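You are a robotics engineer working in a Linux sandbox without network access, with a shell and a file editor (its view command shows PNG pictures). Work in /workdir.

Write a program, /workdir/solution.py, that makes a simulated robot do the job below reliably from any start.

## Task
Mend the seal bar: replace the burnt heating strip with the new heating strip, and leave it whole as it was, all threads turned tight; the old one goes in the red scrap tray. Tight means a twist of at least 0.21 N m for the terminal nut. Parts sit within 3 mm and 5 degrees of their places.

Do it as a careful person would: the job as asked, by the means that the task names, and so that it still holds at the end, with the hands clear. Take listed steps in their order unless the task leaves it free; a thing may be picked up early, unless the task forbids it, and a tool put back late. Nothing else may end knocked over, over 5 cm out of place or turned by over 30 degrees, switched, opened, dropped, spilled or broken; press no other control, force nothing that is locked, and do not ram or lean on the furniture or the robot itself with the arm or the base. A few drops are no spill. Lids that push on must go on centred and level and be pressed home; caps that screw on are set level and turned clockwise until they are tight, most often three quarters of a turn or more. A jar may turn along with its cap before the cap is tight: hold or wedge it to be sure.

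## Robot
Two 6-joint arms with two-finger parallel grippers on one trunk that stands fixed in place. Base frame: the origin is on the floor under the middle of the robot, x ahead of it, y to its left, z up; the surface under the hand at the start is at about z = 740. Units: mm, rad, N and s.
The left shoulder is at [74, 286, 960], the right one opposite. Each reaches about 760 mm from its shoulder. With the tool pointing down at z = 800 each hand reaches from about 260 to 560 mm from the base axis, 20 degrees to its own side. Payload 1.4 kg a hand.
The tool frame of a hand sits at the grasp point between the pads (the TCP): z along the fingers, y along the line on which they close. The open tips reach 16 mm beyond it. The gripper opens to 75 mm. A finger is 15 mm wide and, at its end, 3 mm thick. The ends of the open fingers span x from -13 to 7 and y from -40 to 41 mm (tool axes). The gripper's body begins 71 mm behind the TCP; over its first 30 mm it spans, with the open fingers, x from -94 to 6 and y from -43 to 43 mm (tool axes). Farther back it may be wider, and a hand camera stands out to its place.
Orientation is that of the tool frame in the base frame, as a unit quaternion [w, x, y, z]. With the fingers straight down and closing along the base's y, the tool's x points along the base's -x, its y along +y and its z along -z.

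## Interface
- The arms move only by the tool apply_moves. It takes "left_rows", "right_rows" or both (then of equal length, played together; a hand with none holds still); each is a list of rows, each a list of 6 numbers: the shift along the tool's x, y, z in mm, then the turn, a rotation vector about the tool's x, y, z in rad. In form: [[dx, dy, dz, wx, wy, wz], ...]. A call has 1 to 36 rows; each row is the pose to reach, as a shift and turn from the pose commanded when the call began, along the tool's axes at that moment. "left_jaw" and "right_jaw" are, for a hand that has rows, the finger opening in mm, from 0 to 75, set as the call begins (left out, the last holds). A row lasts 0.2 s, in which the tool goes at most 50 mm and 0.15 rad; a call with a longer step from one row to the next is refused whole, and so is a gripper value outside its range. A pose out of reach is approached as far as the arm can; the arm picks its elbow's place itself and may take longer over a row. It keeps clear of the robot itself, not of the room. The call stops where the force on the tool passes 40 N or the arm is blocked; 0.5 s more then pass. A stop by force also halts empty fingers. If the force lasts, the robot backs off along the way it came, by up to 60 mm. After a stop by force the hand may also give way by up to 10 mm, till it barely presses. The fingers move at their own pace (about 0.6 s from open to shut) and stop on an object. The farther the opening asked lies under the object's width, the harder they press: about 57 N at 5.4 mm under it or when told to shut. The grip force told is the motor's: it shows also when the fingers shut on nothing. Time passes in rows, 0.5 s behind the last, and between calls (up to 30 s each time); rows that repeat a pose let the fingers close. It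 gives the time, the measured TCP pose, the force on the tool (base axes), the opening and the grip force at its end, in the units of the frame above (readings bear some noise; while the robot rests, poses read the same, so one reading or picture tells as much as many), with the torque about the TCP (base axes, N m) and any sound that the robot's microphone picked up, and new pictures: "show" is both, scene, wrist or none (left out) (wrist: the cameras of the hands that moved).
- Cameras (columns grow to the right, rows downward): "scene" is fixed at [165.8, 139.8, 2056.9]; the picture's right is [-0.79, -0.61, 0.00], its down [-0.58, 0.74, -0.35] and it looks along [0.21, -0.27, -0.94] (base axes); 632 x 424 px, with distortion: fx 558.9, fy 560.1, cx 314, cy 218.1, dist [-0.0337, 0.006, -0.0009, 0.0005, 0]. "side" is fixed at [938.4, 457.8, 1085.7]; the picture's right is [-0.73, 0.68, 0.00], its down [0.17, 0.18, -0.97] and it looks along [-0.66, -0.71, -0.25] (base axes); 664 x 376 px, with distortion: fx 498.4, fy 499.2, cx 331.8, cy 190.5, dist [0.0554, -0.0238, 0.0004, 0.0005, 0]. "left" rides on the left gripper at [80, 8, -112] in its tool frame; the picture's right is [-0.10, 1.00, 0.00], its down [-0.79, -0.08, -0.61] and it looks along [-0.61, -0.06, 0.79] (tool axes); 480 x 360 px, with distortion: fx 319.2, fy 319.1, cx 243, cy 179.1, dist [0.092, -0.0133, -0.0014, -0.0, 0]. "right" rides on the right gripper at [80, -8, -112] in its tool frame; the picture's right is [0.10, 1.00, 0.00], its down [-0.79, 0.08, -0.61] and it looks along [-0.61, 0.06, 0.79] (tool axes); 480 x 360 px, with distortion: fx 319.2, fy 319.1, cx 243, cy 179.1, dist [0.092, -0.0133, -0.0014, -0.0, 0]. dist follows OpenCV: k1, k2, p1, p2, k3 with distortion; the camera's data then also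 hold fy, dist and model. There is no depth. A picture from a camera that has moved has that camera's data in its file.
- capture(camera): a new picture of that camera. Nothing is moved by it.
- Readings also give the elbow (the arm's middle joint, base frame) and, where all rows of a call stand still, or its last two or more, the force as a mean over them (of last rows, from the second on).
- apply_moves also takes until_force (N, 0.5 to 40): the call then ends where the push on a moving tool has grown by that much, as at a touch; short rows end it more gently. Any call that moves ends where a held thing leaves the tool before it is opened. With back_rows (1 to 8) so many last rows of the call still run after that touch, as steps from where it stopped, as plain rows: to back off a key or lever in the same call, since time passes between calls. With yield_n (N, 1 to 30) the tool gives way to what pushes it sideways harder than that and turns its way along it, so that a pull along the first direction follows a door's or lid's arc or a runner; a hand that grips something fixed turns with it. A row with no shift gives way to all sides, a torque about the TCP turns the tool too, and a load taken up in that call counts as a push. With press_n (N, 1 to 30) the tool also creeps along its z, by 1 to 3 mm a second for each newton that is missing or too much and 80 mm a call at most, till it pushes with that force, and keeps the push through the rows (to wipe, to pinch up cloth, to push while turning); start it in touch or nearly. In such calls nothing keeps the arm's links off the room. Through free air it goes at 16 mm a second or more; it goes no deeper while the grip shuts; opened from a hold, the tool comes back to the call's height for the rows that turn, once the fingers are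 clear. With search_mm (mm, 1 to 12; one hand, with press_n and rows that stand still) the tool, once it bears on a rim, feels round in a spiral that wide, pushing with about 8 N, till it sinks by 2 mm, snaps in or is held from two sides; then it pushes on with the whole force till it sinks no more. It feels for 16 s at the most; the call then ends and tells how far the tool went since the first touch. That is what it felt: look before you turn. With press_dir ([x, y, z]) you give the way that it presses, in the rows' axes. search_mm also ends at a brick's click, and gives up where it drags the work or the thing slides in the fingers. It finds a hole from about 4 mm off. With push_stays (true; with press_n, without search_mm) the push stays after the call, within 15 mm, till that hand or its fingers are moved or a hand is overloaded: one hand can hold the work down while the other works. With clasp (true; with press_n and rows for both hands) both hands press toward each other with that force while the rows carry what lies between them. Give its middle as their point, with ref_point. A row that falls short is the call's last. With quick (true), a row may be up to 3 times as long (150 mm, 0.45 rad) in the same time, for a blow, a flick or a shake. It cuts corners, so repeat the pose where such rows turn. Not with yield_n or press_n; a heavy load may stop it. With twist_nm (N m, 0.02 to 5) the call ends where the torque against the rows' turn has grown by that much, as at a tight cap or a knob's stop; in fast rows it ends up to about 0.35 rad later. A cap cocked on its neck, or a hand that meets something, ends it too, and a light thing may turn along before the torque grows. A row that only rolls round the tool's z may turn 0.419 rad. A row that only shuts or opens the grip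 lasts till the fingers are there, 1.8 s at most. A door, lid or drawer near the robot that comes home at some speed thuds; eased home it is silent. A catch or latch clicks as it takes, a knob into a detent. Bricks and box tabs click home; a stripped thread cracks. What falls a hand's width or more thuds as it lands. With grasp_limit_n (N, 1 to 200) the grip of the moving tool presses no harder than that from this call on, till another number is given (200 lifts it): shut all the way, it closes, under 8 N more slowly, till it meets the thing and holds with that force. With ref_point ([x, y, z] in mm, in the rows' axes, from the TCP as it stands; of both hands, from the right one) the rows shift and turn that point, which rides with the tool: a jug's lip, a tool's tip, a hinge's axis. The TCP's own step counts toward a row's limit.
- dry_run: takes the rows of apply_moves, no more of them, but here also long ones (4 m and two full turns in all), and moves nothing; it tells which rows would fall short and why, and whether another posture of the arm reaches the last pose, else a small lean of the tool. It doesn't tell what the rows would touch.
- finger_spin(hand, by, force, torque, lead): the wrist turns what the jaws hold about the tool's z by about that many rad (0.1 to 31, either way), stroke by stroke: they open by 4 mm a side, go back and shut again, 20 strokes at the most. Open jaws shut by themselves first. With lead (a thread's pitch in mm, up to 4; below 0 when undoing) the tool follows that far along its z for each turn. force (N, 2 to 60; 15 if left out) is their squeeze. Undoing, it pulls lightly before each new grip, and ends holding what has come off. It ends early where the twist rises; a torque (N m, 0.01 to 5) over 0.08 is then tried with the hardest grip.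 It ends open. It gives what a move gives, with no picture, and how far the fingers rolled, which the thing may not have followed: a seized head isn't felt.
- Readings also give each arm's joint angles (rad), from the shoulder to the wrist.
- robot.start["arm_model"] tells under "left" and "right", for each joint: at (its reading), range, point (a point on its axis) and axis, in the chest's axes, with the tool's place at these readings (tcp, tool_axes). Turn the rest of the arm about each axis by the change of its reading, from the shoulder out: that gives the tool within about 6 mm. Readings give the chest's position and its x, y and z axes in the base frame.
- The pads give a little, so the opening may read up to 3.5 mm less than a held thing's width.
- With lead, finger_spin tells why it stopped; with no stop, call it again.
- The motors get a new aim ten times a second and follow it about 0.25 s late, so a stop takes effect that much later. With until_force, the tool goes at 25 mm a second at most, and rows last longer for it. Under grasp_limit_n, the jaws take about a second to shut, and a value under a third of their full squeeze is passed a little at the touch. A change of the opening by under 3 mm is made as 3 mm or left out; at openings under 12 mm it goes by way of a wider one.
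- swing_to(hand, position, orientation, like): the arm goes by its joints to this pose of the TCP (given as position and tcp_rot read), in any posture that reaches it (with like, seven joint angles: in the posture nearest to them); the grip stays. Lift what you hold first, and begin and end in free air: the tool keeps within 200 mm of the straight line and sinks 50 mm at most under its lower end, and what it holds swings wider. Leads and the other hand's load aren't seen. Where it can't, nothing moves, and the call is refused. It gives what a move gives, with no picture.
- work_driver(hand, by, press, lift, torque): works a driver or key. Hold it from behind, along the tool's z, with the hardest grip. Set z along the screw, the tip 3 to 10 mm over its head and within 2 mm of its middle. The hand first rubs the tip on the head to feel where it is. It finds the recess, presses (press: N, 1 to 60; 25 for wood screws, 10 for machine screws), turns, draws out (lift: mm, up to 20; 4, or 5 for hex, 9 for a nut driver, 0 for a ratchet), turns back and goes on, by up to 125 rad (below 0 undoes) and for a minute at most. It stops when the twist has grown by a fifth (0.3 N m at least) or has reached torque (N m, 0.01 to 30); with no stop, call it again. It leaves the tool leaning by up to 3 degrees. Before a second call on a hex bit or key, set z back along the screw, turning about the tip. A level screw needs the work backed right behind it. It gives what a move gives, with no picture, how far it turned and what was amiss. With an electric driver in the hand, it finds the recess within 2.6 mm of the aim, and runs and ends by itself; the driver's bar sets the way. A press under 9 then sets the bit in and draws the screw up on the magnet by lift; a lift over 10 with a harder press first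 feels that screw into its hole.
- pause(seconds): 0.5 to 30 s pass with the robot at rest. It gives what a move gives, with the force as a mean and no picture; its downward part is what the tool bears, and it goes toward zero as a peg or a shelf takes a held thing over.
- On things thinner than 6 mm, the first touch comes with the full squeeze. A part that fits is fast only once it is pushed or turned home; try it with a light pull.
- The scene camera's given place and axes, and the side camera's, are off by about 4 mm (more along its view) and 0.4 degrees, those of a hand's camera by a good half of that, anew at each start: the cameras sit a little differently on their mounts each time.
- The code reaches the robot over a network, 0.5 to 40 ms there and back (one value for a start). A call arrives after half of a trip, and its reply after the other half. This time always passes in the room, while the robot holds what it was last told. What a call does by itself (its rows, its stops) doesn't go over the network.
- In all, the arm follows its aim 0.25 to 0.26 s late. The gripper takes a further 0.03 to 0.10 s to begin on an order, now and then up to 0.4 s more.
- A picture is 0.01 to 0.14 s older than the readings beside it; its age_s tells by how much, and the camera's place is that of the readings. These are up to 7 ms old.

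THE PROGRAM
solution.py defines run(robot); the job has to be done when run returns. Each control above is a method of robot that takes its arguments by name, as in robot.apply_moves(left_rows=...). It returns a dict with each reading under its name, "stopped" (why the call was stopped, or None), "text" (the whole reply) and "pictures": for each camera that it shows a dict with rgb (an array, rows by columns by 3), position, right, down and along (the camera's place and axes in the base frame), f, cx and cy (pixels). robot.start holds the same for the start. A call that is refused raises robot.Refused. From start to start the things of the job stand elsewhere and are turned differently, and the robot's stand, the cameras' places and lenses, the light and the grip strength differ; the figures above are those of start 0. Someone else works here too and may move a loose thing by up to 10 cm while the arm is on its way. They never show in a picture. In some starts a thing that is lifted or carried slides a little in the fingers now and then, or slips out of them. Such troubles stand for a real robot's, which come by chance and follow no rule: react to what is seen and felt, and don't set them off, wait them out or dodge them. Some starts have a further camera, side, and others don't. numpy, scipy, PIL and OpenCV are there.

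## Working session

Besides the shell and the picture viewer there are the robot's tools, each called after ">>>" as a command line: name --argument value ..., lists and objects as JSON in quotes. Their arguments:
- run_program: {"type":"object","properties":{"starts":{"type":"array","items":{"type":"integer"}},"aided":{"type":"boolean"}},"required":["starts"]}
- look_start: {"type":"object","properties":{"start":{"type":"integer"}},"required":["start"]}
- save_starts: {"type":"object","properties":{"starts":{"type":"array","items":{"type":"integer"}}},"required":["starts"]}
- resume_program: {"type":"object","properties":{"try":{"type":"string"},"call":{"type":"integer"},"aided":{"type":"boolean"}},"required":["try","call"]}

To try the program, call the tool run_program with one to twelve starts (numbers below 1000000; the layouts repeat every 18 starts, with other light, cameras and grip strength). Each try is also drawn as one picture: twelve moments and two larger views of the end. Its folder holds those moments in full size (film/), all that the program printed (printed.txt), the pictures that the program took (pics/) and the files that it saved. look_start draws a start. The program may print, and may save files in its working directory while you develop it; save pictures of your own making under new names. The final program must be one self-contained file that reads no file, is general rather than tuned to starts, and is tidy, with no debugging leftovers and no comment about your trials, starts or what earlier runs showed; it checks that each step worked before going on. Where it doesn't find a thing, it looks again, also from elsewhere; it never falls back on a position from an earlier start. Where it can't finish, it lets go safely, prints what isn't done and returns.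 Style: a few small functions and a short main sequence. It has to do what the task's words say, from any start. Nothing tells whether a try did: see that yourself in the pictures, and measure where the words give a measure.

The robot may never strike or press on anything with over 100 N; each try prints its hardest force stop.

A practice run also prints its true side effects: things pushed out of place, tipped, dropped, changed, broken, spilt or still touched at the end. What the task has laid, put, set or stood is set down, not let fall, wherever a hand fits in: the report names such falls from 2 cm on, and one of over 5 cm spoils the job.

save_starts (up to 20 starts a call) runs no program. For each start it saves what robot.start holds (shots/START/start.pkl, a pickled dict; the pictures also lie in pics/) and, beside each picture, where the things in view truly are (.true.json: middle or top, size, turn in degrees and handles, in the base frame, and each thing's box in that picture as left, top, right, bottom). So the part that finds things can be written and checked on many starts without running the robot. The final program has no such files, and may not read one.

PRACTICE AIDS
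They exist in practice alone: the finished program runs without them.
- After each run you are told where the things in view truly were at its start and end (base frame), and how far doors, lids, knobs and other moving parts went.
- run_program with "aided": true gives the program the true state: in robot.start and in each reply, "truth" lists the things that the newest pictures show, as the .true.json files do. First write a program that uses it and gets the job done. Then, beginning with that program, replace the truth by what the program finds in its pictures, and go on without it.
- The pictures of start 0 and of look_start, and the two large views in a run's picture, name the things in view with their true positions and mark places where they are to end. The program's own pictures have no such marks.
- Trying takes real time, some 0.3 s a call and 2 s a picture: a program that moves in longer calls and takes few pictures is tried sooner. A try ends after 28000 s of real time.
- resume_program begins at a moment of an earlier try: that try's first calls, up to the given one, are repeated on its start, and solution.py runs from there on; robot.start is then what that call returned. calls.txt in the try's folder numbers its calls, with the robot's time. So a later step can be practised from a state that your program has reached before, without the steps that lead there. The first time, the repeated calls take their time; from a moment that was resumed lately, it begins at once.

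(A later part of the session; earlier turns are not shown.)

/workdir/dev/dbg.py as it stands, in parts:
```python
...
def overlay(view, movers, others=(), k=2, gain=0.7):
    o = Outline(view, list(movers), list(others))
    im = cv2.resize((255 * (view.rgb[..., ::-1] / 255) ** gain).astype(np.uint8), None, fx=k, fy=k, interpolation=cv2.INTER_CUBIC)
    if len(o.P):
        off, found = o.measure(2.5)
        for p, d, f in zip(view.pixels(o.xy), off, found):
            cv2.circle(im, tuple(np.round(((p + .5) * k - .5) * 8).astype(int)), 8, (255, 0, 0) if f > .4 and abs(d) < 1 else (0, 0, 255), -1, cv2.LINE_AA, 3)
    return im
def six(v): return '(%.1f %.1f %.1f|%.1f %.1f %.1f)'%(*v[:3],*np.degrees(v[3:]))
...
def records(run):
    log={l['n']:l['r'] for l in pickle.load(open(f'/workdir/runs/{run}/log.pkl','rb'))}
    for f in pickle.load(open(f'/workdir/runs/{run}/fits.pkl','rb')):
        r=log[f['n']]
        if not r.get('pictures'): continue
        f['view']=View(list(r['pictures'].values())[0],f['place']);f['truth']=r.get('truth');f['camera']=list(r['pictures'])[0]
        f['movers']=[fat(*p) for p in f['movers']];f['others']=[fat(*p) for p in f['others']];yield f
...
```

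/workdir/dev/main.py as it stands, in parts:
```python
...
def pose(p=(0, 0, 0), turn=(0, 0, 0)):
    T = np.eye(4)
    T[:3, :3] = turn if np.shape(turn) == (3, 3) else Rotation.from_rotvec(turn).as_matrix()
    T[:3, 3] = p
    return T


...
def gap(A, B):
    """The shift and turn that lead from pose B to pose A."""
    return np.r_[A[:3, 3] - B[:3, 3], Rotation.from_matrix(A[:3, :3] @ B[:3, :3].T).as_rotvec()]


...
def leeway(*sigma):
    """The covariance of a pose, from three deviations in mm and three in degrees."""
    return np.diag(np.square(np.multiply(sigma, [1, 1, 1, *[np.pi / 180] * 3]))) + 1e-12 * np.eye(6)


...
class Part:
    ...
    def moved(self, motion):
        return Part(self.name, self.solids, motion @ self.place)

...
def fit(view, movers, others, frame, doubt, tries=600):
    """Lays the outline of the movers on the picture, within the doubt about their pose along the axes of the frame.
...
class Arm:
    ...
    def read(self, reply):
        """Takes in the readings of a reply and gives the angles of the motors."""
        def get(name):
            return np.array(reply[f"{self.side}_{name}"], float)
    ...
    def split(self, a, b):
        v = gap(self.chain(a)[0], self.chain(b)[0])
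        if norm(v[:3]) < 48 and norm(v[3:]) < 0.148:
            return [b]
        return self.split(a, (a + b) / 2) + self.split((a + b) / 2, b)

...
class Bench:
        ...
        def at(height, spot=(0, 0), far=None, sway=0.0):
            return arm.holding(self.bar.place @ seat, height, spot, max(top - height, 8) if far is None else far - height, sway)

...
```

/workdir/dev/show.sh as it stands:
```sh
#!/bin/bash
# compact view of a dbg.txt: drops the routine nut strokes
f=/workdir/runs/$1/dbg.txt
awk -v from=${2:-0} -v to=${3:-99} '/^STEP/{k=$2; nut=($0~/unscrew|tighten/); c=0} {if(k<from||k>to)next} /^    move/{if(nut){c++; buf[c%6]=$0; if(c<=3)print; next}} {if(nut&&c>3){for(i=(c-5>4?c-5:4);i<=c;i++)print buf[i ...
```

View /workdir/view/a.jpg

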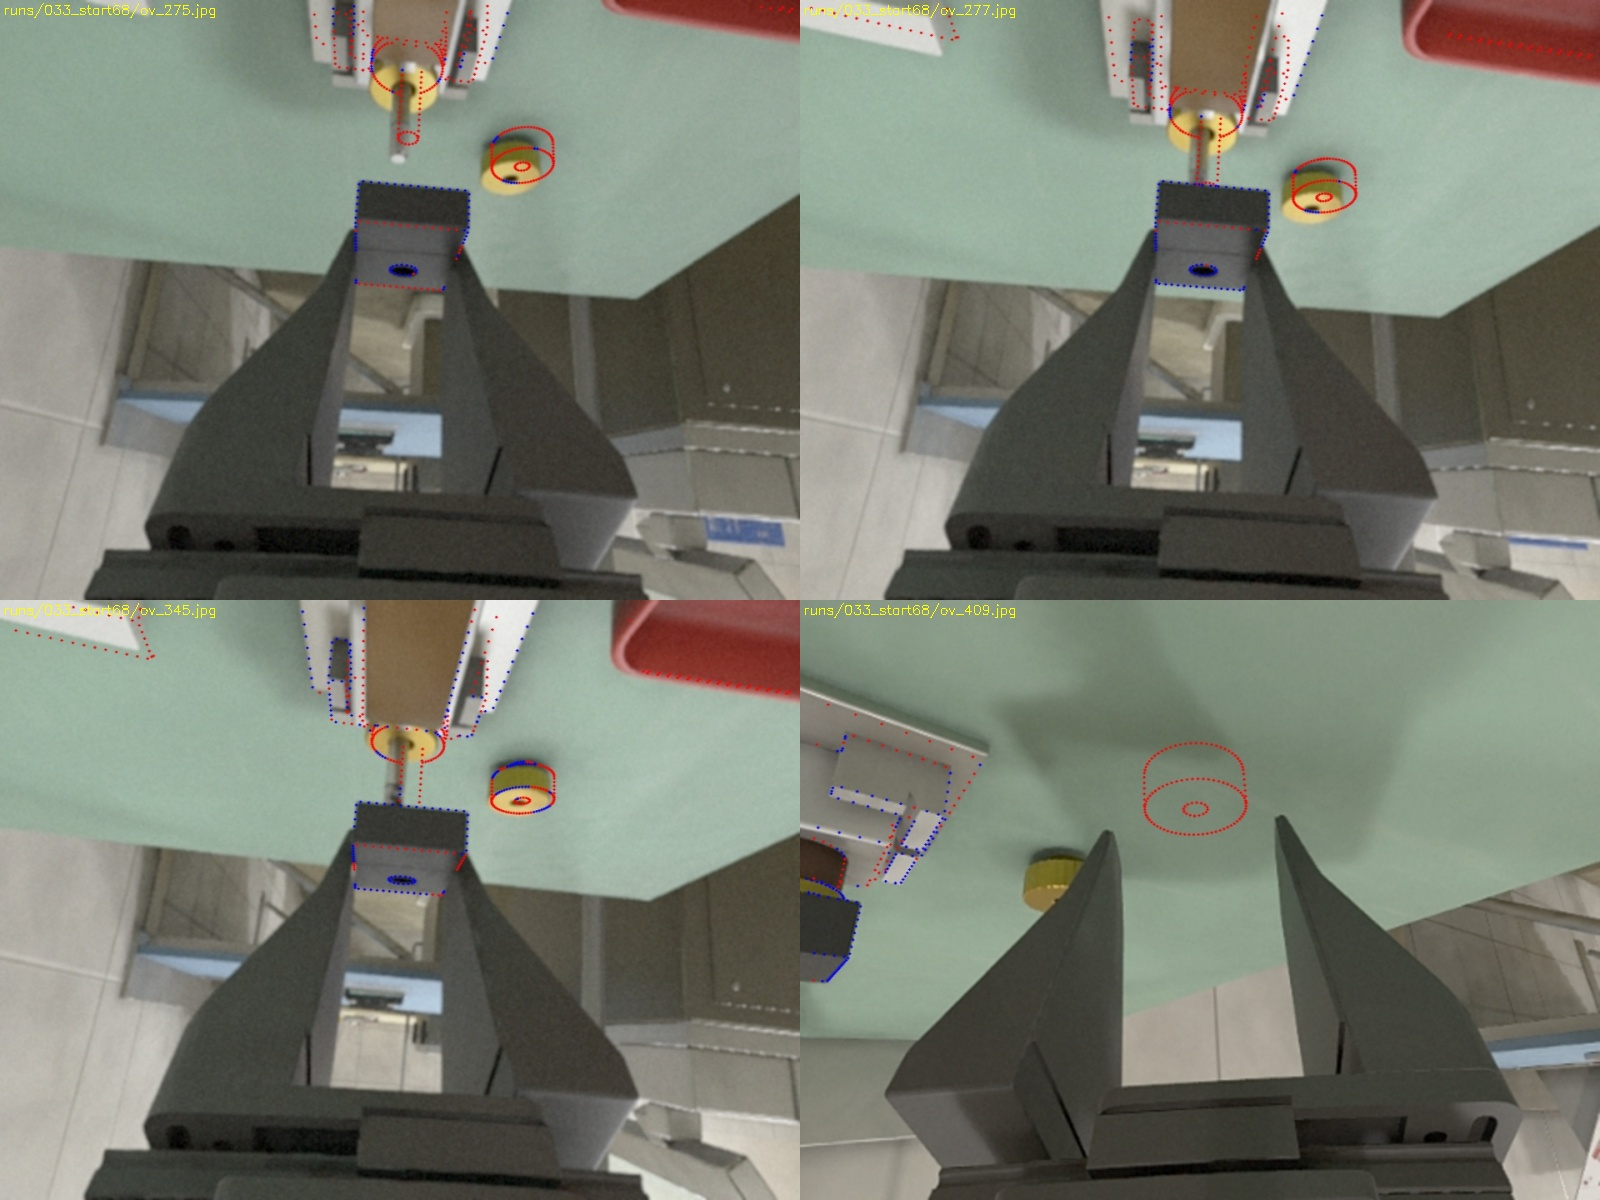

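```bash
cd /workdir; cat > dev/t41.py <<'E'
import sys,pickle,time
sys.path.insert(0,'/workdir/dev')
from dbg import *
import dbg
from multiprocessing import Pool
def job(run):
    out=[]
    for f in records(run):
        if f['movers'][0].name!='jig' or f['camera']=='scene' or not 0<f['result'][1]<0.56: continue
        frame,doubt=f['args'][:2]
        res=[main.fit(f['view'],f['movers'],f['others'],frame,doubt*k,t) for k,t in ((1,4000),(4,2000),(12,4000))]
        dbg.FITS.clear()
        tip=frame@np.eye(4)
        out.append('%s %d sd %s old %.2f %s'%(run,f['n'],np.sqrt(np.diag(doubt))[:3],f['result'][1],gap(f['result'][0]@tip,tip)[:3])+''.join(' | %.2f %s'%(r[1],gap(r[0]@tip,tip)[:3]) for r in res))
    return out
if __name__=='__main__':
    with Pool(2) as p:
        for o in p.imap(job,sys.argv[1:]): print('\n'.join(o))
E
time python dev/t41.py 033_start68 033_start69
```

```text
033_start68 143 sd [4.5 3.8 5.2] old 0.50 [-0.8  6.   3.3] | 0.52 [-0.9  6.   3.3] | 0.59 [1.2 6.5 1.2] | 0.58 [1.6 6.7 1.4]
033_start68 252 sd [0.5 0.5 0.6] old 0.46 [ 0.1 -0.2  0.1] | 0.46 [ 0.1 -0.2  0. ] | 0.49 [ 0.  -0.5 -0.2] | 0.52 [ 0.  -0.5 -0.2]
033_start68 258 sd [1.  1.1 0.7] old 0.54 [ 0.  -0.7  0.6] | 0.53 [ 0.  -0.7  0.6] | 0.55 [-0.1 -0.8  1. ] | 0.54 [-0.1 -0.9  1.1]
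033_start68 262 sd [1.3 1.4 0.9] old 0.56 [-0.4 -0.2 -0.3] | 0.56 [-0.4 -0.2 -0.3] | 0.56 [-0.6 -0.1 -0. ] | 0.57 [-0.5  0.2 -0.4]
033_start68 265 sd [1.7 1.8 1.7] old 0.40 [-0.3  1.2 -1.5] | 0.40 [-0.3  1.3 -1.6] | 0.45 [-0.2  3.  -2.7] | 0.66 [-5.7  7.  -0.1]
033_start68 275 sd [2.2 2.3 2.8] old 0.40 [2.8 1.7 3.6] | 0.40 [2.8 1.7 3.6] | 0.46 [4.5 0.4 2.9] | 0.46 [4.8 0.5 2.5]
033_start68 277 sd [2.1 2.2 2.5] old 0.42 [2.6 1.4 3.9] | 0.43 [2.5 1.4 3.9] | 0.43 [4.1 0.6 3.3] | 0.45 [4.6 0.7 3.1]
033_start68 297 sd [1.7 1.9 1.9] old 0.38 [ 0.2 -0.5 -0.1] | 0.38 [ 0.2 -0.5 -0.1] | 0.41 [ 1.  -1.1 -0.3] | 0.41 [ 1.6 -0.9 -0.6]
033_start68 299 sd [1.7 1.9 1.9] old 0.40 [ 0.2 -0.9 -0.4] | 0.41 [ 0.4 -1.  -0.5] | 0.43 [ 0.8 -1.2 -0.8] | 0.46 [ 1.1 -1.2 -1.1]
033_start68 321 sd [5.6 4.4 5.5] old 0.39 [ 2.7 -0.2  1.3] | 0.38 [ 2.8 -0.2  1.2] | 0.48 [ 4.2 -0.7  0.5] | 0.47 [ 8.7 -1.5  0.4]
033_start68 323 sd [5.6 4.5 5.4] old 0.46 [ 2.5  1.5 -0.1] | 0.46 [ 2.6  1.5 -0.1] | 0.47 [ 2.7  1.1 -0.3] | 0.50 [ 2.3  0.6 -0.5]
033_start68 343 sd [5.  3.9 5.4] old 0.34 [ 2.6 -0.3  1.5] | 0.34 [ 2.6 -0.3  1.5] | 0.49 [ 4.3 -0.8  0.8] | 0.49 [ 5.  -0.6  0.5]
033_start68 345 sd [5.  3.9 5.3] old 0.48 [2.4 1.4 0.1] | 0.48 [2.4 1.4 0.1] | 0.48 [ 2.7  1.4 -0.3] | 0.48 [ 2.7  1.2 -0.4]
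033_start68 376 sd [1.6 1.7 1.6] old 0.48 [ 1.1 -1.   2.2] | 0.48 [ 1.1 -1.   2.2] | 0.50 [ 0.3 -1.8  2.7] | 0.48 [-0.3 -2.3  2.8]
033_start68 407 sd [9.  7.8 6.6] old 0.51 [-2.4  2.2 -6.6] | 0.51 [-3.7  2.2 -5.6] | 0.60 [-5.5  2.  -8. ] | 0.60 [-5.8  2.1 -8.7]
033_start68 416 sd [3.9 3.7 5.3] old 0.51 [-5.6 -0.1 -2. ] | 0.51 [-5.6 -0.1 -2. ] | 0.51 [-7.1  3.1  1.5] | 0.51 [-9.4  3.8  1.8]
033_start68 418 sd [2.  2.2 2.4] old 0.54 [0.6 0.4 0.3] | 0.54 [0.6 0.4 0.3] | 0.56 [-0.2  0.1  0.1] | 0.56 [-0.9  0.2 -0. ]
033_start68 429 sd [1.8 2.2 2.2] old 0.49 [0.3 3.9 0.2] | 0.49 [0.3 3.9 0.2] | 0.57 [-1.8  4.5  2.5] | 0.59 [-2.2  4.   3.7]
033_start68 431 sd [1.3 1.5 1.4] old 0.55 [ 0.3  1.1 -0.1] | 0.55 [ 0.3  1.1 -0.1] | 0.55 [ 0.2  1.2 -0.1] | 0.55 [ 0.1  1.2 -0.1]
033_start68 463 sd [1.5 2.1 1.8] old 0.43 [-0.8 -1.3  1.3] | 0.44 [-0.8 -1.3  1.3] | 0.49 [-1.  -1.5  2.1] | 0.50 [-0.8 -1.8  2.3]
033_start68 468 sd [1.5 2.1 1.9] old 0.33 [0.3 0.7 1.8] | 0.32 [0.3 0.6 1.8] | 0.45 [-1.2  1.7  3.3] | 0.45 [-1.3  2.   3.5]
033_start69 68 sd [4.8 2.8 3.9] old 0.30 [-0.1  3.   3.3] | 0.30 [-0.1  3.   3.3] | 0.36 [-1.3  2.5  3. ] | 0.37 [-1.2  2.4  3.4]
033_start69 73 sd [4.8 2.9 4. ] old 0.28 [-0.1  1.   4.2] | 0.28 [-0.1  1.   4.2] | 0.28 [-2.1  2.8  5.3] | 0.35 [-4.   2.2  4.1]
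033_start69 162 sd [2.3 2.3 3. ] old 0.43 [-1.4  3.2  0.9] | 0.42 [-1.4  3.2  0.9] | 0.49 [-2.3  4.   1.9] | 0.55 [-2.   5.3  2.3]
033_start69 164 sd [1.7 2.  1.8] old 0.39 [-0.3  0.4  0.3] | 0.39 [-0.3  0.4  0.3] | 0.56 [-1.3  0.6  2. ] | 0.57 [-1.2  1.   2. ]
033_start69 168 sd [1.6 2.  1.7] old 0.49 [ 1.1 -0.   1.1] | 0.50 [1.1 0.  1. ] | 0.57 [ 0.5 -0.2  1.8] | 0.61 [ 0.1 -0.   2.1]
033_start69 286 sd [1.  1.1 0.7] old 0.52 [-0.1 -0.7 -0.4] | 0.52 [-0.1 -0.7 -0.4] | 0.52 [-0.1 -0.6 -0.9] | 0.53 [-0.1 -0.7 -0.9]
033_start69 297 sd [1.7 1.9 1.7] old 0.51 [ 1.1  1.5 -2. ] | 0.52 [ 1.1  1.5 -2. ] | 0.63 [ 2.4  4.2 -3.4] | 0.64 [ 3.5  5.6 -3.8]
033_start69 301 sd [2.1 2.  1.4] old 0.54 [0.5 0.5 0.6] | 0.55 [0.5 0.5 0.6] | 0.61 [0.1 0.2 1.1] | 0.63 [-1.4 -0.8  2.6]
033_start69 307 sd [1.6 2.  1.8] old 0.40 [ 1.3 -2.5 -0.3] | 0.39 [ 1.3 -2.5 -0.3] | 0.46 [ 1.3 -3.2 -0.3] | 0.49 [ 3.  -5.8 -0.6]
033_start69 309 sd [1.7 2.  1.8] old 0.42 [ 1.8 -1.8 -0.3] | 0.42 [ 1.8 -1.8 -0.3] | 0.46 [ 2.1 -2.  -0.6] | 0.48 [ 1.8 -2.7 -0.7]
033_start69 329 sd [1.6 2.  1.8] old 0.45 [ 1.6 -3.  -0.7] | 0.45 [ 1.6 -3.  -0.7] | 0.49 [ 1.7 -3.5 -0.9] | 0.51 [ 2.3 -4.3 -1. ]
033_start69 331 sd [1.7 2.  1.8] old 0.42 [ 1.6 -2.3 -0.4] | 0.42 [ 1.6 -2.3 -0.4] | 0.48 [ 1.6 -2.7 -0.6] | 0.49 [ 1.4 -3.2 -0.6]
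033_start69 353 sd [6.3 5.7 6.5] old 0.42 [ 2.9 -2.3  2.4] | 0.42 [ 2.9 -2.3  2.4] | 0.43 [ 3.1 -6.8  2.9] | 0.55 [ 5.4 -7.4  4.2]
033_start69 355 sd [6.4 5.7 6.5] old 0.47 [ 3.4 -3.   3.4] | 0.45 [ 3.5 -2.9  3. ] | 0.50 [ 2.8 -4.6  2.4] | 0.35 [ 3.9 -2.6  1.4]
033_start69 362 sd [1.9 2.3 2. ] old 0.44 [-1.1  1.2  1.1] | 0.44 [-1.1  1.2  1.1] | 0.61 [-3.   5.3 -0.9] | 0.62 [-3.6  4.8 -0.7]
033_start69 365 sd [1.9 2.3 2. ] old 0.53 [0.1 1.2 2.9] | 0.53 [0.1 1.2 2.8] | 0.46 [-0.6  2.1  3. ] | 0.43 [2.2 1.6 2.3]
033_start69 398 sd [1.3 1.5 1.5] old 0.41 [ 2.3 -1.  -0.3] | 0.42 [ 2.3 -1.  -0.3] | 0.41 [ 2.8 -0.6 -0.6] | 0.43 [ 2.9 -0.4 -0.6]
033_start69 412 sd [1.5 1.6 1.2] old 0.55 [ 0.2 -0.4  0.1] | 0.55 [ 0.2 -0.4  0.1] | 0.55 [ 0.2 -0.5  0.2] | 0.58 [-0.4 -0.   3.2]
033_start69 416 sd [1.5 1.7 1.4] old 0.45 [-0.1  1.4  1.6] | 0.43 [-0.   1.4  1.5] | 0.48 [-1.3  1.7  4. ] | 0.51 [-2.2  1.7  5.5]
033_start69 420 sd [1.4 1.8 1.7] old 0.49 [0.1 1.4 0.2] | 0.49 [0.2 1.4 0.2] | 0.52 [ 0.3  1.8 -0.2] | 0.54 [ 0.2  2.2 -0.6]
033_start69 423 sd [1.3 1.7 1.4] old 0.36 [-0.5  1.7 -0.9] | 0.36 [-0.5  1.7 -0.9] | 0.41 [-0.2  2.2 -1.3] | 0.44 [ 0.3  2.8 -2.2]
033_start69 434 sd [1.5 1.9 2. ] old 0.52 [1.7 0.2 4.2] | 0.53 [1.7 0.2 4.2] | 0.54 [ 2.  -0.1  4.2] | 0.56 [ 2.2 -0.4  4.2]
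033_start69 486 sd [1.7 2.4 2.3] old 0.41 [ 2.5 -3.   0.3] | 0.41 [ 2.5 -3.   0.3] | 0.44 [ 3.6 -3.9 -0.5] | 0.45 [ 4.3 -4.6 -0.9]
real	0m40.388s
user	1m14.140s
sys	0m5.426s
```

```bash
cd /workdir; cat > dev/t42.py <<'E'
import sys,pickle,time
sys.path.insert(0,'/workdir/dev')
from dbg import *
ims=[]
k,t=float(sys.argv[1]),int(sys.argv[2])
for a in sys.argv[3:]:
    run,n=a.split(':')
    for f in records(run):
        if f['movers'][0].name=='jig' and f['n']==int(n):
            frame,doubt=f['args'][:2]
            r=main.fit(f['view'],f['movers'],f['others'],frame,doubt*k,t)
            print(a,r[1],six(gap(r[0]@frame,frame)),np.degrees(np.sqrt(np.diag(doubt)))[3:])
            im=overlay(f['view'],[p.moved(r[0]) for p in f['movers']],f['others'],k=4)[:600,560:1360]
            ims.append(im)
while len(ims)%2: ims.append(ims[0]*0)
cv2.imwrite('view/a.jpg',np.vstack([np.hstack(ims[i:i+2]) for i in range(0,len(ims),2)]))
E
python dev/t42.py 12 4000 033_start68:275 033_start68:277 033_start69:307 033_start69:309
```

```text
033_start68:275 0.45871162631643064 (4.8 0.5 2.5|1.4 -0.3 0.5) [0.5 0.5 0.6]
033_start68:277 0.4514322141441733 (4.6 0.7 3.1|1.1 -0.1 0.2) [0.5 0.5 0.5]
033_start69:307 0.488866050872865 (3.0 -5.8 -0.6|1.9 0.9 0.5) [0.4 0.4 0.5]
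033_start69:309 0.4779748009513714 (1.8 -2.7 -0.7|1.0 -0.4 -0.1) [0.4 0.4 0.5]
```

View /workdir/view/a.jpg

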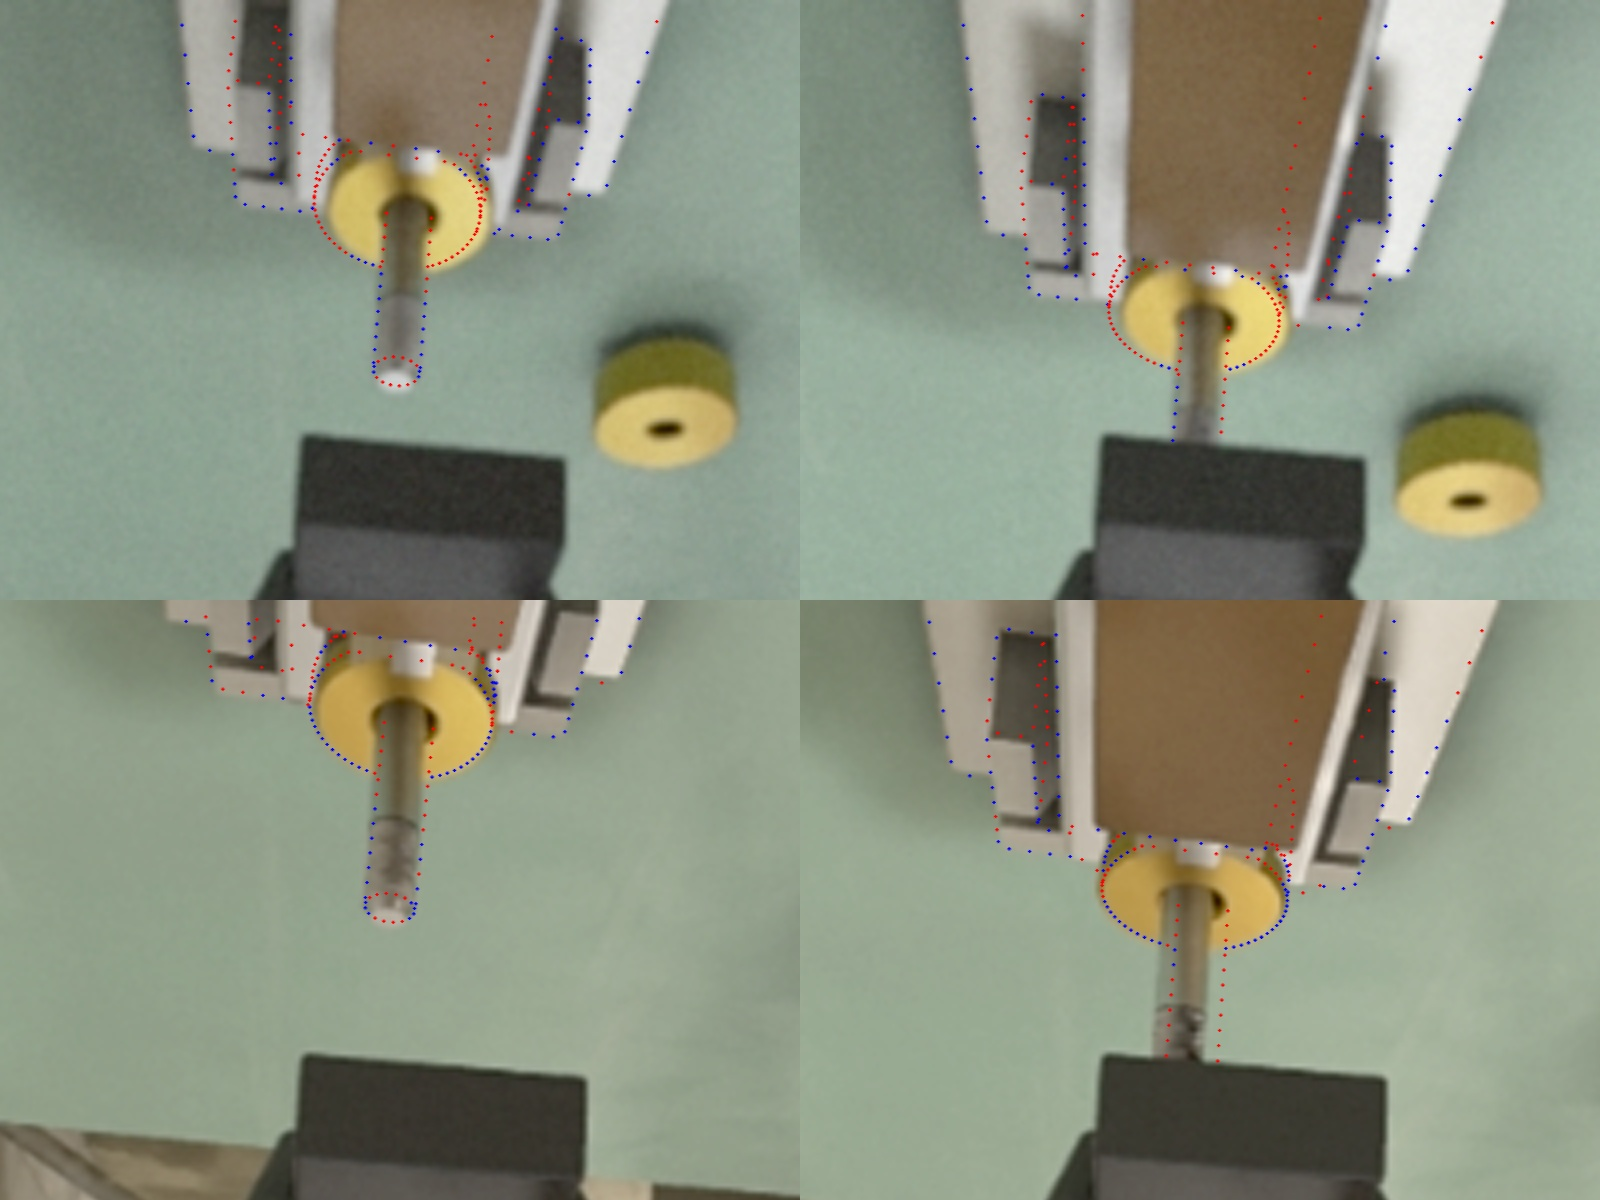

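```bash
cd /workdir; cat > dev/t43.py <<'E'
"collect wide refits of all world fits, with the arm's state"
import sys,pickle,time,glob,os
sys.path.insert(0,'/workdir/dev')
from dbg import *
import dbg
from multiprocessing import Pool
def job(run):
    log=pickle.load(open(f'/workdir/runs/{run}/log.pkl','rb'))
    cks=sorted(glob.glob(f'/workdir/runs/{run}/ck_*.pkl'),key=lambda s:int(s.split('_')[-1][:-4]))
    qs={}
    for c in cks:
        B=pickle.load(open(c,'rb'))[1]
        for A in B.arms:
            for q,m in zip(*A.errors.states[:2]): qs[A.side,int(m)]=q
    arms={A.side:A for A in B.arms};moves={'left':0,'right':0};at={}
    for l in log[1:]:
        for s in moves: moves[s]+=s+'_rows' in l['kw']
        at[l['n']]=(dict(moves),l['r'])
    out=[]
    for f in records(run):
        if f['movers'][0].name!='jig' or f['camera']=='scene' or f['result'][1]<0.25: continue
        s=f['camera'];A=arms[s];m=at[f['n']][0][s];r=at[f['n']][1]
        A.link=r[s+'_joint angles'][0];motors=A.read(r)
        q=qs.get((s,m),motors)
        frame,doubt=f['args'][:2]
        first=np.sqrt(doubt[0,0])>12
        wide=doubt if first else 6*doubt+leeway(2,2,2,0.7,0.7,0.7)
        res=main.fit(f['view'],f['movers'],f['others'],frame,wide,3000)
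        if res[1]<f['result'][1]-0.03: res=f['result']
        mv=[p.moved(res[0]) for p in f['movers']]
        firm=[p for p in mv if p.name in('jig','seal bar','terminal nut')]
        F2=pose((res[0]@frame)[:3,3])
        r2=main.fit(f['view'],firm,f['others']+[p for p in mv if p not in firm],F2,leeway(3,3,3,1,1,1),0)
        dbg.FITS.clear()
        out.append(dict(n=f['n'],side=s,moves=m,q=q,motors=motors,camera=f['view'].place,old=f['result'],wide=res,firm=(r2[0]@res[0],r2[1],r2[2]),frame=frame,doubt=doubt,
            load=[p.name for p in f['others']],force=r[s+'_ft_force'],moment=r[s+'_moment'],opening=r[s+'_opening'],jig=f['movers'][0].place))
    for A in arms.values(): A.robot=None;A.view=None
    pickle.dump((arms,out),open(f'/tmp/gp_{run}.pkl','wb'))
    return run,len(out)
if __name__=='__main__':
    with Pool(2) as p:
        for o in p.imap(job,sys.argv[1:]): print(o,flush=True)
E
export OMP_NUM_THREADS=1 OPENBLAS_NUM_THREADS=1; time python dev/t43.py 033_start{56,58,61,63,68,69,71,66,70} 032_start{17,2,4,7,8,9} 2>&1 | tail -20
```

```text
"""
Traceback (most recent call last):
  File "/workdir/dev/t43.py", line 23, in job
    A.link=r[s+'_joint angles'][0];motors=A.read(r)
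           ~^^^^^^^^^^^^^^^^^^^
KeyError: 'right_joint angles'
"""

The above exception was the direct cause of the following exception:

Traceback (most recent call last):
  File "/workdir/dev/t43.py", line 42, in <module>
    for o in p.imap(job,sys.argv[1:]): print(o,flush=True)
             ~~~~~~^^^^^^^^^^^^^^^^^^
KeyError: 'right_joint angles'
real	0m0.872s
user	0m0.675s
sys	0m0.407s
```

```bash
cd /workdir; sed -i "s/        at\[l\['n'\]\]=(dict(moves),l\['r'\])/        rr=l['r'] if 'left_position' in l['r'] else rr;at[l['n']]=(dict(moves),rr)/" dev/t43.py; sed -i "s/    arms={A.side:A for A in B.arms};/    rr=None;arms={A.side:A for A in B.arms};/" dev/t43.py
export OMP_NUM_THREADS=1 OPENBLAS_NUM_THREADS=1; time python dev/t43.py 033_start{56,58,61,63,68,69,71,66,70} 2>&1 | tail -20; ls runs/032_start2 | head -5; ls runs | head -50 | tr '\n' ' '
```

```text
Still running in the background as job /tmp/bash_jobs.1000/7348b6aeaa24 (pid 8615).
```

```bash
cd /workdir; dev/show.sh 033_start63 9 10 250 | cut -c1-235 | head -70
```

```text
STEP 9 fit the new strip n=203 t=0
  plan 0.1s right lean 0 grip [-135.2    0.    10.7] to [ 370.9 -206.7  776. ] 45
  look 206  | jig 0.92 arm(0.1 0.6 -1.1|0.3 0.1 0.3) | seal bar 0.95 -0.9 -0.2 0.0 0.2° | new strip 0.89 -0.4 -0.5 0.0 0.4°
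  look 208  | jig 0.82 arm(-0.6 0.7 -0.3|0.1 0.1 0.1) | seal bar 0.75 -0.4 0.0 0.0 -0.0° | new strip 0.83 -1.2 -0.1 0.0 -0.0°
    move 209 r (-0.4 -0.5 0.1|-0.2 0.1 -0.3) F [ 0.2 -0.2  1.2] M 0.05 jaw 30.0
    move 210 r  F [1.6 0.6 1.5] M 0.03 jaw 13.0
    move 211 r (-2.9 -0.0 -0.4|0.0 0.5 0.1) F [ 0.7 -0.5 -2.6] M -0.03 jaw 13.0
  look 212  | jig 0.92 arm(-0.1 -0.4 -0.2|-0.1 0.0 -0.2) | seal bar 0.95 -1.1 0.1 -0.0 0.1° | load 0.65 0.67 (0.2 -0.2 0.2|-0.0 -0.0 0.1)
  look 214  | jig 0.76 arm(-0.6 -0.7 -0.2|-0.2 0.1 -0.1) | seal bar 0.68 -0.2 -0.1 -0.0 -0.1° | load 0.59 0.74 (-2.1 0.3 4.1|0.1 0.0 0.2) at [-157.6    1.9   93.1] far [158.3   3.5  98.5]
  look 216  | jig 0.78 arm(0.3 0.2 0.1|0.1 -0.1 -0.0) | seal bar 0.66 0.0 -0.1 0.0 -0.1° | load 0.74 0.74 (0.2 0.0 0.0|0.0 -0.0 0.0) at [-160.     1.    73.9] far [155.9   1.6  80.6]
    at [-0.8  0.6 25.4] [156.9   0.5  37. ]
    at [-1.3  0.8 25.4] [156.5  -0.1  37.2]
    at [-0.5 -1.2 25.2] [157.3  -2.   36.8]
    at [-0.3 -1.6 23. ] [157.   -2.5  43.9]
    at [ 1.  -0.2 11.3] [157.9  -1.7  37.6]
    move 222 r (-0.0 1.5 0.7|0.4 -0.3 0.2) F [-2.2 -1.   0.7] M 0.04 jaw 13.0
    move 223 r (0.5 0.4 0.2|0.3 -0.2 -0.0) F [-0.8  1.4  0.4] M 0.01 jaw 13.0
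  look 224  | jig 0.78 arm(0.2 1.0 -0.4|0.2 -0.1 0.0) | seal bar 0.74 0.1 -0.0 0.0 -0.1° | load 0.70 0.74 (-0.1 0.0 -0.1|-0.0 -0.0 0.0) at [-155.9    0.    34.2] far [160.   -0.   37.7]
    at [ 2.1  0.  -1.8] [160.   -0.    1.7]
  look 227  | jig 0.77 arm(-0.3 0.1 -0.1|-0.0 0.0 -0.0) | seal bar 0.74 0.3 0.4 0.0 0.0° | new strip 0.81 0.2 0.1 0.0 0.0°
  look 230  | jig 0.69 arm(0.0 -0.1 -0.2|-0.1 -0.0 0.0) | seal bar 0.67 0.7 0.4 0.0 0.0°
  pin 230 0s  | new strip 0.69 -0.0 0.4 -0.1 0.0° [ 371.  -205.9  775.9] yaw 45 z-axis [  0   0 100]  {} [('new heati', [369.0, -205.0, 778.0], -135.0, 0), ('burnt hea', [343.0, -49.0, 746.0], -143.0, 0), ('strip res', [520.0, -267.0, 
  truth [('new heati', [369.0, -205.0, 778.0], -135.0, 0), ('non-stick', [536.0, -284.0, 762.0], -136.0, 0), ('end clamp', [322.0, -424.0, 747.0], 158.0, 0), ('end clamp', [305.0, -487.0, 747.0], 0.0, 0), ('terminal ', [537.0, -39.0, 7
STEP 10 put the cover back n=230 t=0
  plan 0.1s right lean 0 grip [-121.2    0.    18.7] to [ 370.9 -206.4  767. ] 45
  look 232  | jig 0.83 arm(-0.4 0.4 -0.2|0.1 0.1 -0.0) | seal bar 0.79 0.1 -0.1 -0.0 -0.0° | cover 0.82 -1.3 0.5 0.0 0.1°
  look 234  | jig 0.85 arm(-0.1 0.5 -0.0|0.1 0.0 0.1) | seal bar 0.57 0.8 -0.3 0.0 -0.0° | cover 0.73 0.4 -0.3 0.0 0.0°
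    move 235 r (-0.7 1.1 -0.1|0.2 0.1 0.0) F [-3.2 -0.7  1. ] M 0.02 jaw 38.1
    move 236 r  F [-0.2  0.   0.6] M 0.01 jaw 20.8
    move 237 r (-2.2 0.1 -1.4|0.1 0.6 -0.0) F [ 0.7 -1.2 -2.5] M 0.01 jaw 20.8
  look 238  | jig 0.81 arm(-0.6 -0.4 -0.8|-0.2 0.2 -0.0) | seal bar 0.87 -0.4 -0.1 0.0 -0.1° | load 0.78 0.80 (0.2 -0.1 0.3|-0.1 0.1 0.6)
  look 240  | jig 0.73 arm(-1.0 -0.3 -0.0|-0.1 0.2 -0.1) | seal bar 0.78 -0.2 0.1 0.0 -0.1° | load 0.80 0.80 (0.3 -0.1 0.3|-0.1 0.0 0.5) at [-143.4    1.6   95.9] far [144.5   1.3 103.4]
  look 242  | jig 0.69 arm(-0.2 0.3 -0.1|0.0 0.0 0.1) | seal bar 0.65 0.3 -0.0 0.0 -0.1° | load 0.74 0.78 (0.4 -0.1 0.3|-0.1 0.1 0.6) at [-146.3    0.1   55.6] far [141.6   0.5  62.1]
    at [-1.1  1.1  6.3] [142.6   1.   19.6]
    move 244 r (2.1 1.4 0.6|-0.1 -0.2 0.3) F [-0.4  0.   1. ] M -0.04 jaw 20.8
    move 245 r (3.2 1.4 2.1|0.2 -0.1 -0.0) F [2.4 1.7 6.9] M -0.04 jaw 20.8
  look 246  | jig 0.62 arm(0.4 0.5 -0.0|-0.0 -0.1 -0.1) | seal bar 0.57 0.2 0.3 0.0 0.1° | load 0.77 0.78 (0.4 -0.2 0.3|-0.1 0.0 0.5) at [-139.4   -1.    27.5] far [148.6  -2.5  29.7]
    at [ 4.6 -1.   0.5] [148.6  -2.5   2.7]
  MISHAP 246 the cover does not go down thread<transfer<refit<persist
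  look 250  | jig 0.75 arm(0.0 0.2 -0.1|0.0 0.0 0.1) | seal bar 0.52 0.4 0.1 0.0 -0.0° | load 0.58 0.60 (-0.3 -0.3 0.1|-0.1 0.2 0.8)
    move 252 r (8.9 3.0 5.1|1.1 -2.0 0.0) F [ 1.1 -0.9  2.9] M 0.02 jaw 20.8
  look 255  | jig 0.82 arm(-0.2 0.1 -0.1|-0.0 0.1 0.0) | seal bar 0.49 0.3 0.1 -0.0 -0.0° | cover 0.74 6.9 3.6 0.0 0.7°
  plan 0.1s right lean 0 grip [-121.2    0.    18.7] to [ 370.6 -206.6  767. ] 45
  look 258  | jig 0.87 arm(-0.3 0.6 -0.3|0.1 0.1 0.1) | seal bar 0.80 0.2 -0.1 0.0 -0.1° | cover 0.83 -1.3 -0.2 0.0 0.1°
  look 260  | jig 0.77 arm(0.0 0.3 -0.0|0.1 -0.0 0.1) | seal bar 0.45 | cover 0.72 0.9 0.4 0.0 -0.0°
    move 261 r (-0.5 0.3 -0.5|0.2 0.2 0.1) F [-3.   0.6  1.2] M -0.04 jaw 37.8
    move 262 r  F [ 1.5 -0.5  3. ] M 0.05 jaw 20.8
    move 263 r (-3.0 0.3 -0.6|0.1 0.7 -0.0) F [-2.7 -0.2 -1.7] M 0.00 jaw 20.8
  look 264  | jig 0.87 arm(-0.4 -0.1 -0.6|-0.1 0.1 0.0) | seal bar 0.81 0.1 -0.0 -0.0 -0.1° | load 0.68 0.76 (-0.5 -0.2 0.2|-0.1 0.1 0.4)
  look 266  | jig 0.85 arm(-0.2 -0.6 0.0|-0.2 -0.0 -0.2) | seal bar 0.79 0.2 0.2 0.0 -0.0° | load 0.75 0.81 (-0.5 -0.2 0.3|-0.1 0.1 0.5) at [-145.     0.2   97.6] far [142.9  -1.5 104.3]
  look 268  | jig 0.78 arm(0.1 -0.3 0.1|-0.1 -0.1 -0.1) | seal bar 0.75 0.4 0.1 0.0 -0.1° | load 0.78 0.80 (-0.4 -0.2 0.2|-0.1 0.0 0.4) at [-144.7    1.1   56.3] far [143.2   2.1  63.6]
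    at [-0.3  0.7  6.1] [143.4  -0.8  18.5]
    move 270 r (2.5 1.6 0.3|0.4 -0.2 0.0) F [-1.  -1.3  0.6] M -0.03 jaw 20.8
    move 271 r (3.5 1.1 2.8|0.3 -0.1 -0.1) F [0.1 2.6 5.8] M -0.03 jaw 20.8
  look 272  | jig 0.67 arm(0.3 0.8 -0.0|0.1 -0.1 -0.1) | seal bar 0.61 0.3 0.4 -0.0 0.1° | load 0.72 0.78 (-0.3 -0.3 0.3|-0.1 0.0 0.3) at [-139.3   -1.2   28.2] far [148.6  -2.8  30.5]
    at [ 4.7 -1.2  1.2] [148.6  -2.8   3.5]
  MISHAP 272 the cover does not go down thread<transfer<refit<persist
  look 276  | jig 0.73 arm(0.0 -0.1 -0.1|-0.0 -0.0 0.0) | seal bar 0.51 0.1 0.1 0.0 -0.1° | load 0.71 0.75 (-0.4 -0.2 0.2|-0.1 0.1 0.4)
    move 278 r (0.1 -0.2 3.1|-0.0 0.1 -0.0) F [-1.1 -0.4  3.9] M -0.01 jaw 20.8
  look 281  | jig 0.73 arm(0.3 -0.5 0.0|-0.1 -0.1 0.0) | seal bar 0.45 | cover 0.73 -0.0 0.3 0.0 0.5°
  plan 0.1s right lean 0 grip [-121.2    0.    18.7] to [ 370.3 -206.6  767. ] 45
  fingers 0.87 (-0.4 0.1 0.7|0.0 0.0 -0.0)
  look 284  | jig 0.81 arm(2.2 -11.9 -6.2|-0.3 2.2 6.5) | seal bar 0.78 0.2 0.1 0.0 0.0°
  look 286  | jig 0.87 arm(-6.7 2.8 -0.4|0.2 1.3 -0.3) | seal bar 0.83 0.2 0.1 -0.0 -0.1° | cover 0.78 -2.3 -0.6 0.0 -0.3°
  look 288  | jig 0.85 arm(-0.4 1.2 0.2|0.3 -0.0 0.2) | seal bar 0.60 0.9 -0.3 -0.0 -0.1° | cover 0.73 1.3 -0.6 0.0 -0.0°
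    move 289 r (1.8 -1.0 0.2|-0.2 -0.4 0.1) F [-0.1 -0.6  1.6] M 0.01 jaw 37.8
    move 290 r  F [0.1 0.2 1.9] M 0.01 jaw 20.8
    move 291 r (-0.7 -0.0 -1.7|0.0 0.2 -0.1) F [-0.3  0.8 -2. ] M -0.04 jaw 20.8
  look 292  | jig 0.87 arm(-1.2 -0.1 -1.2|-0.3 0.2 0.0) | seal bar 0.81 0.3 -0.2 0.0 -0.2° | load 0.68 0.73 (0.7 -0.2 0.4|-0.1 -0.0 0.4)
  look 294  | jig 0.84 arm(1.8 2.2 2.0|-0.0 -0.8 0.1) | seal bar 0.79 -0.2 0.3 0.0 0.1° | load 0.70 0.74 (0.7 -0.2 0.5|-0.1 -0.0 0.5) at [-140.     1.5   96.7] far [147.8   1.  107.8]
```

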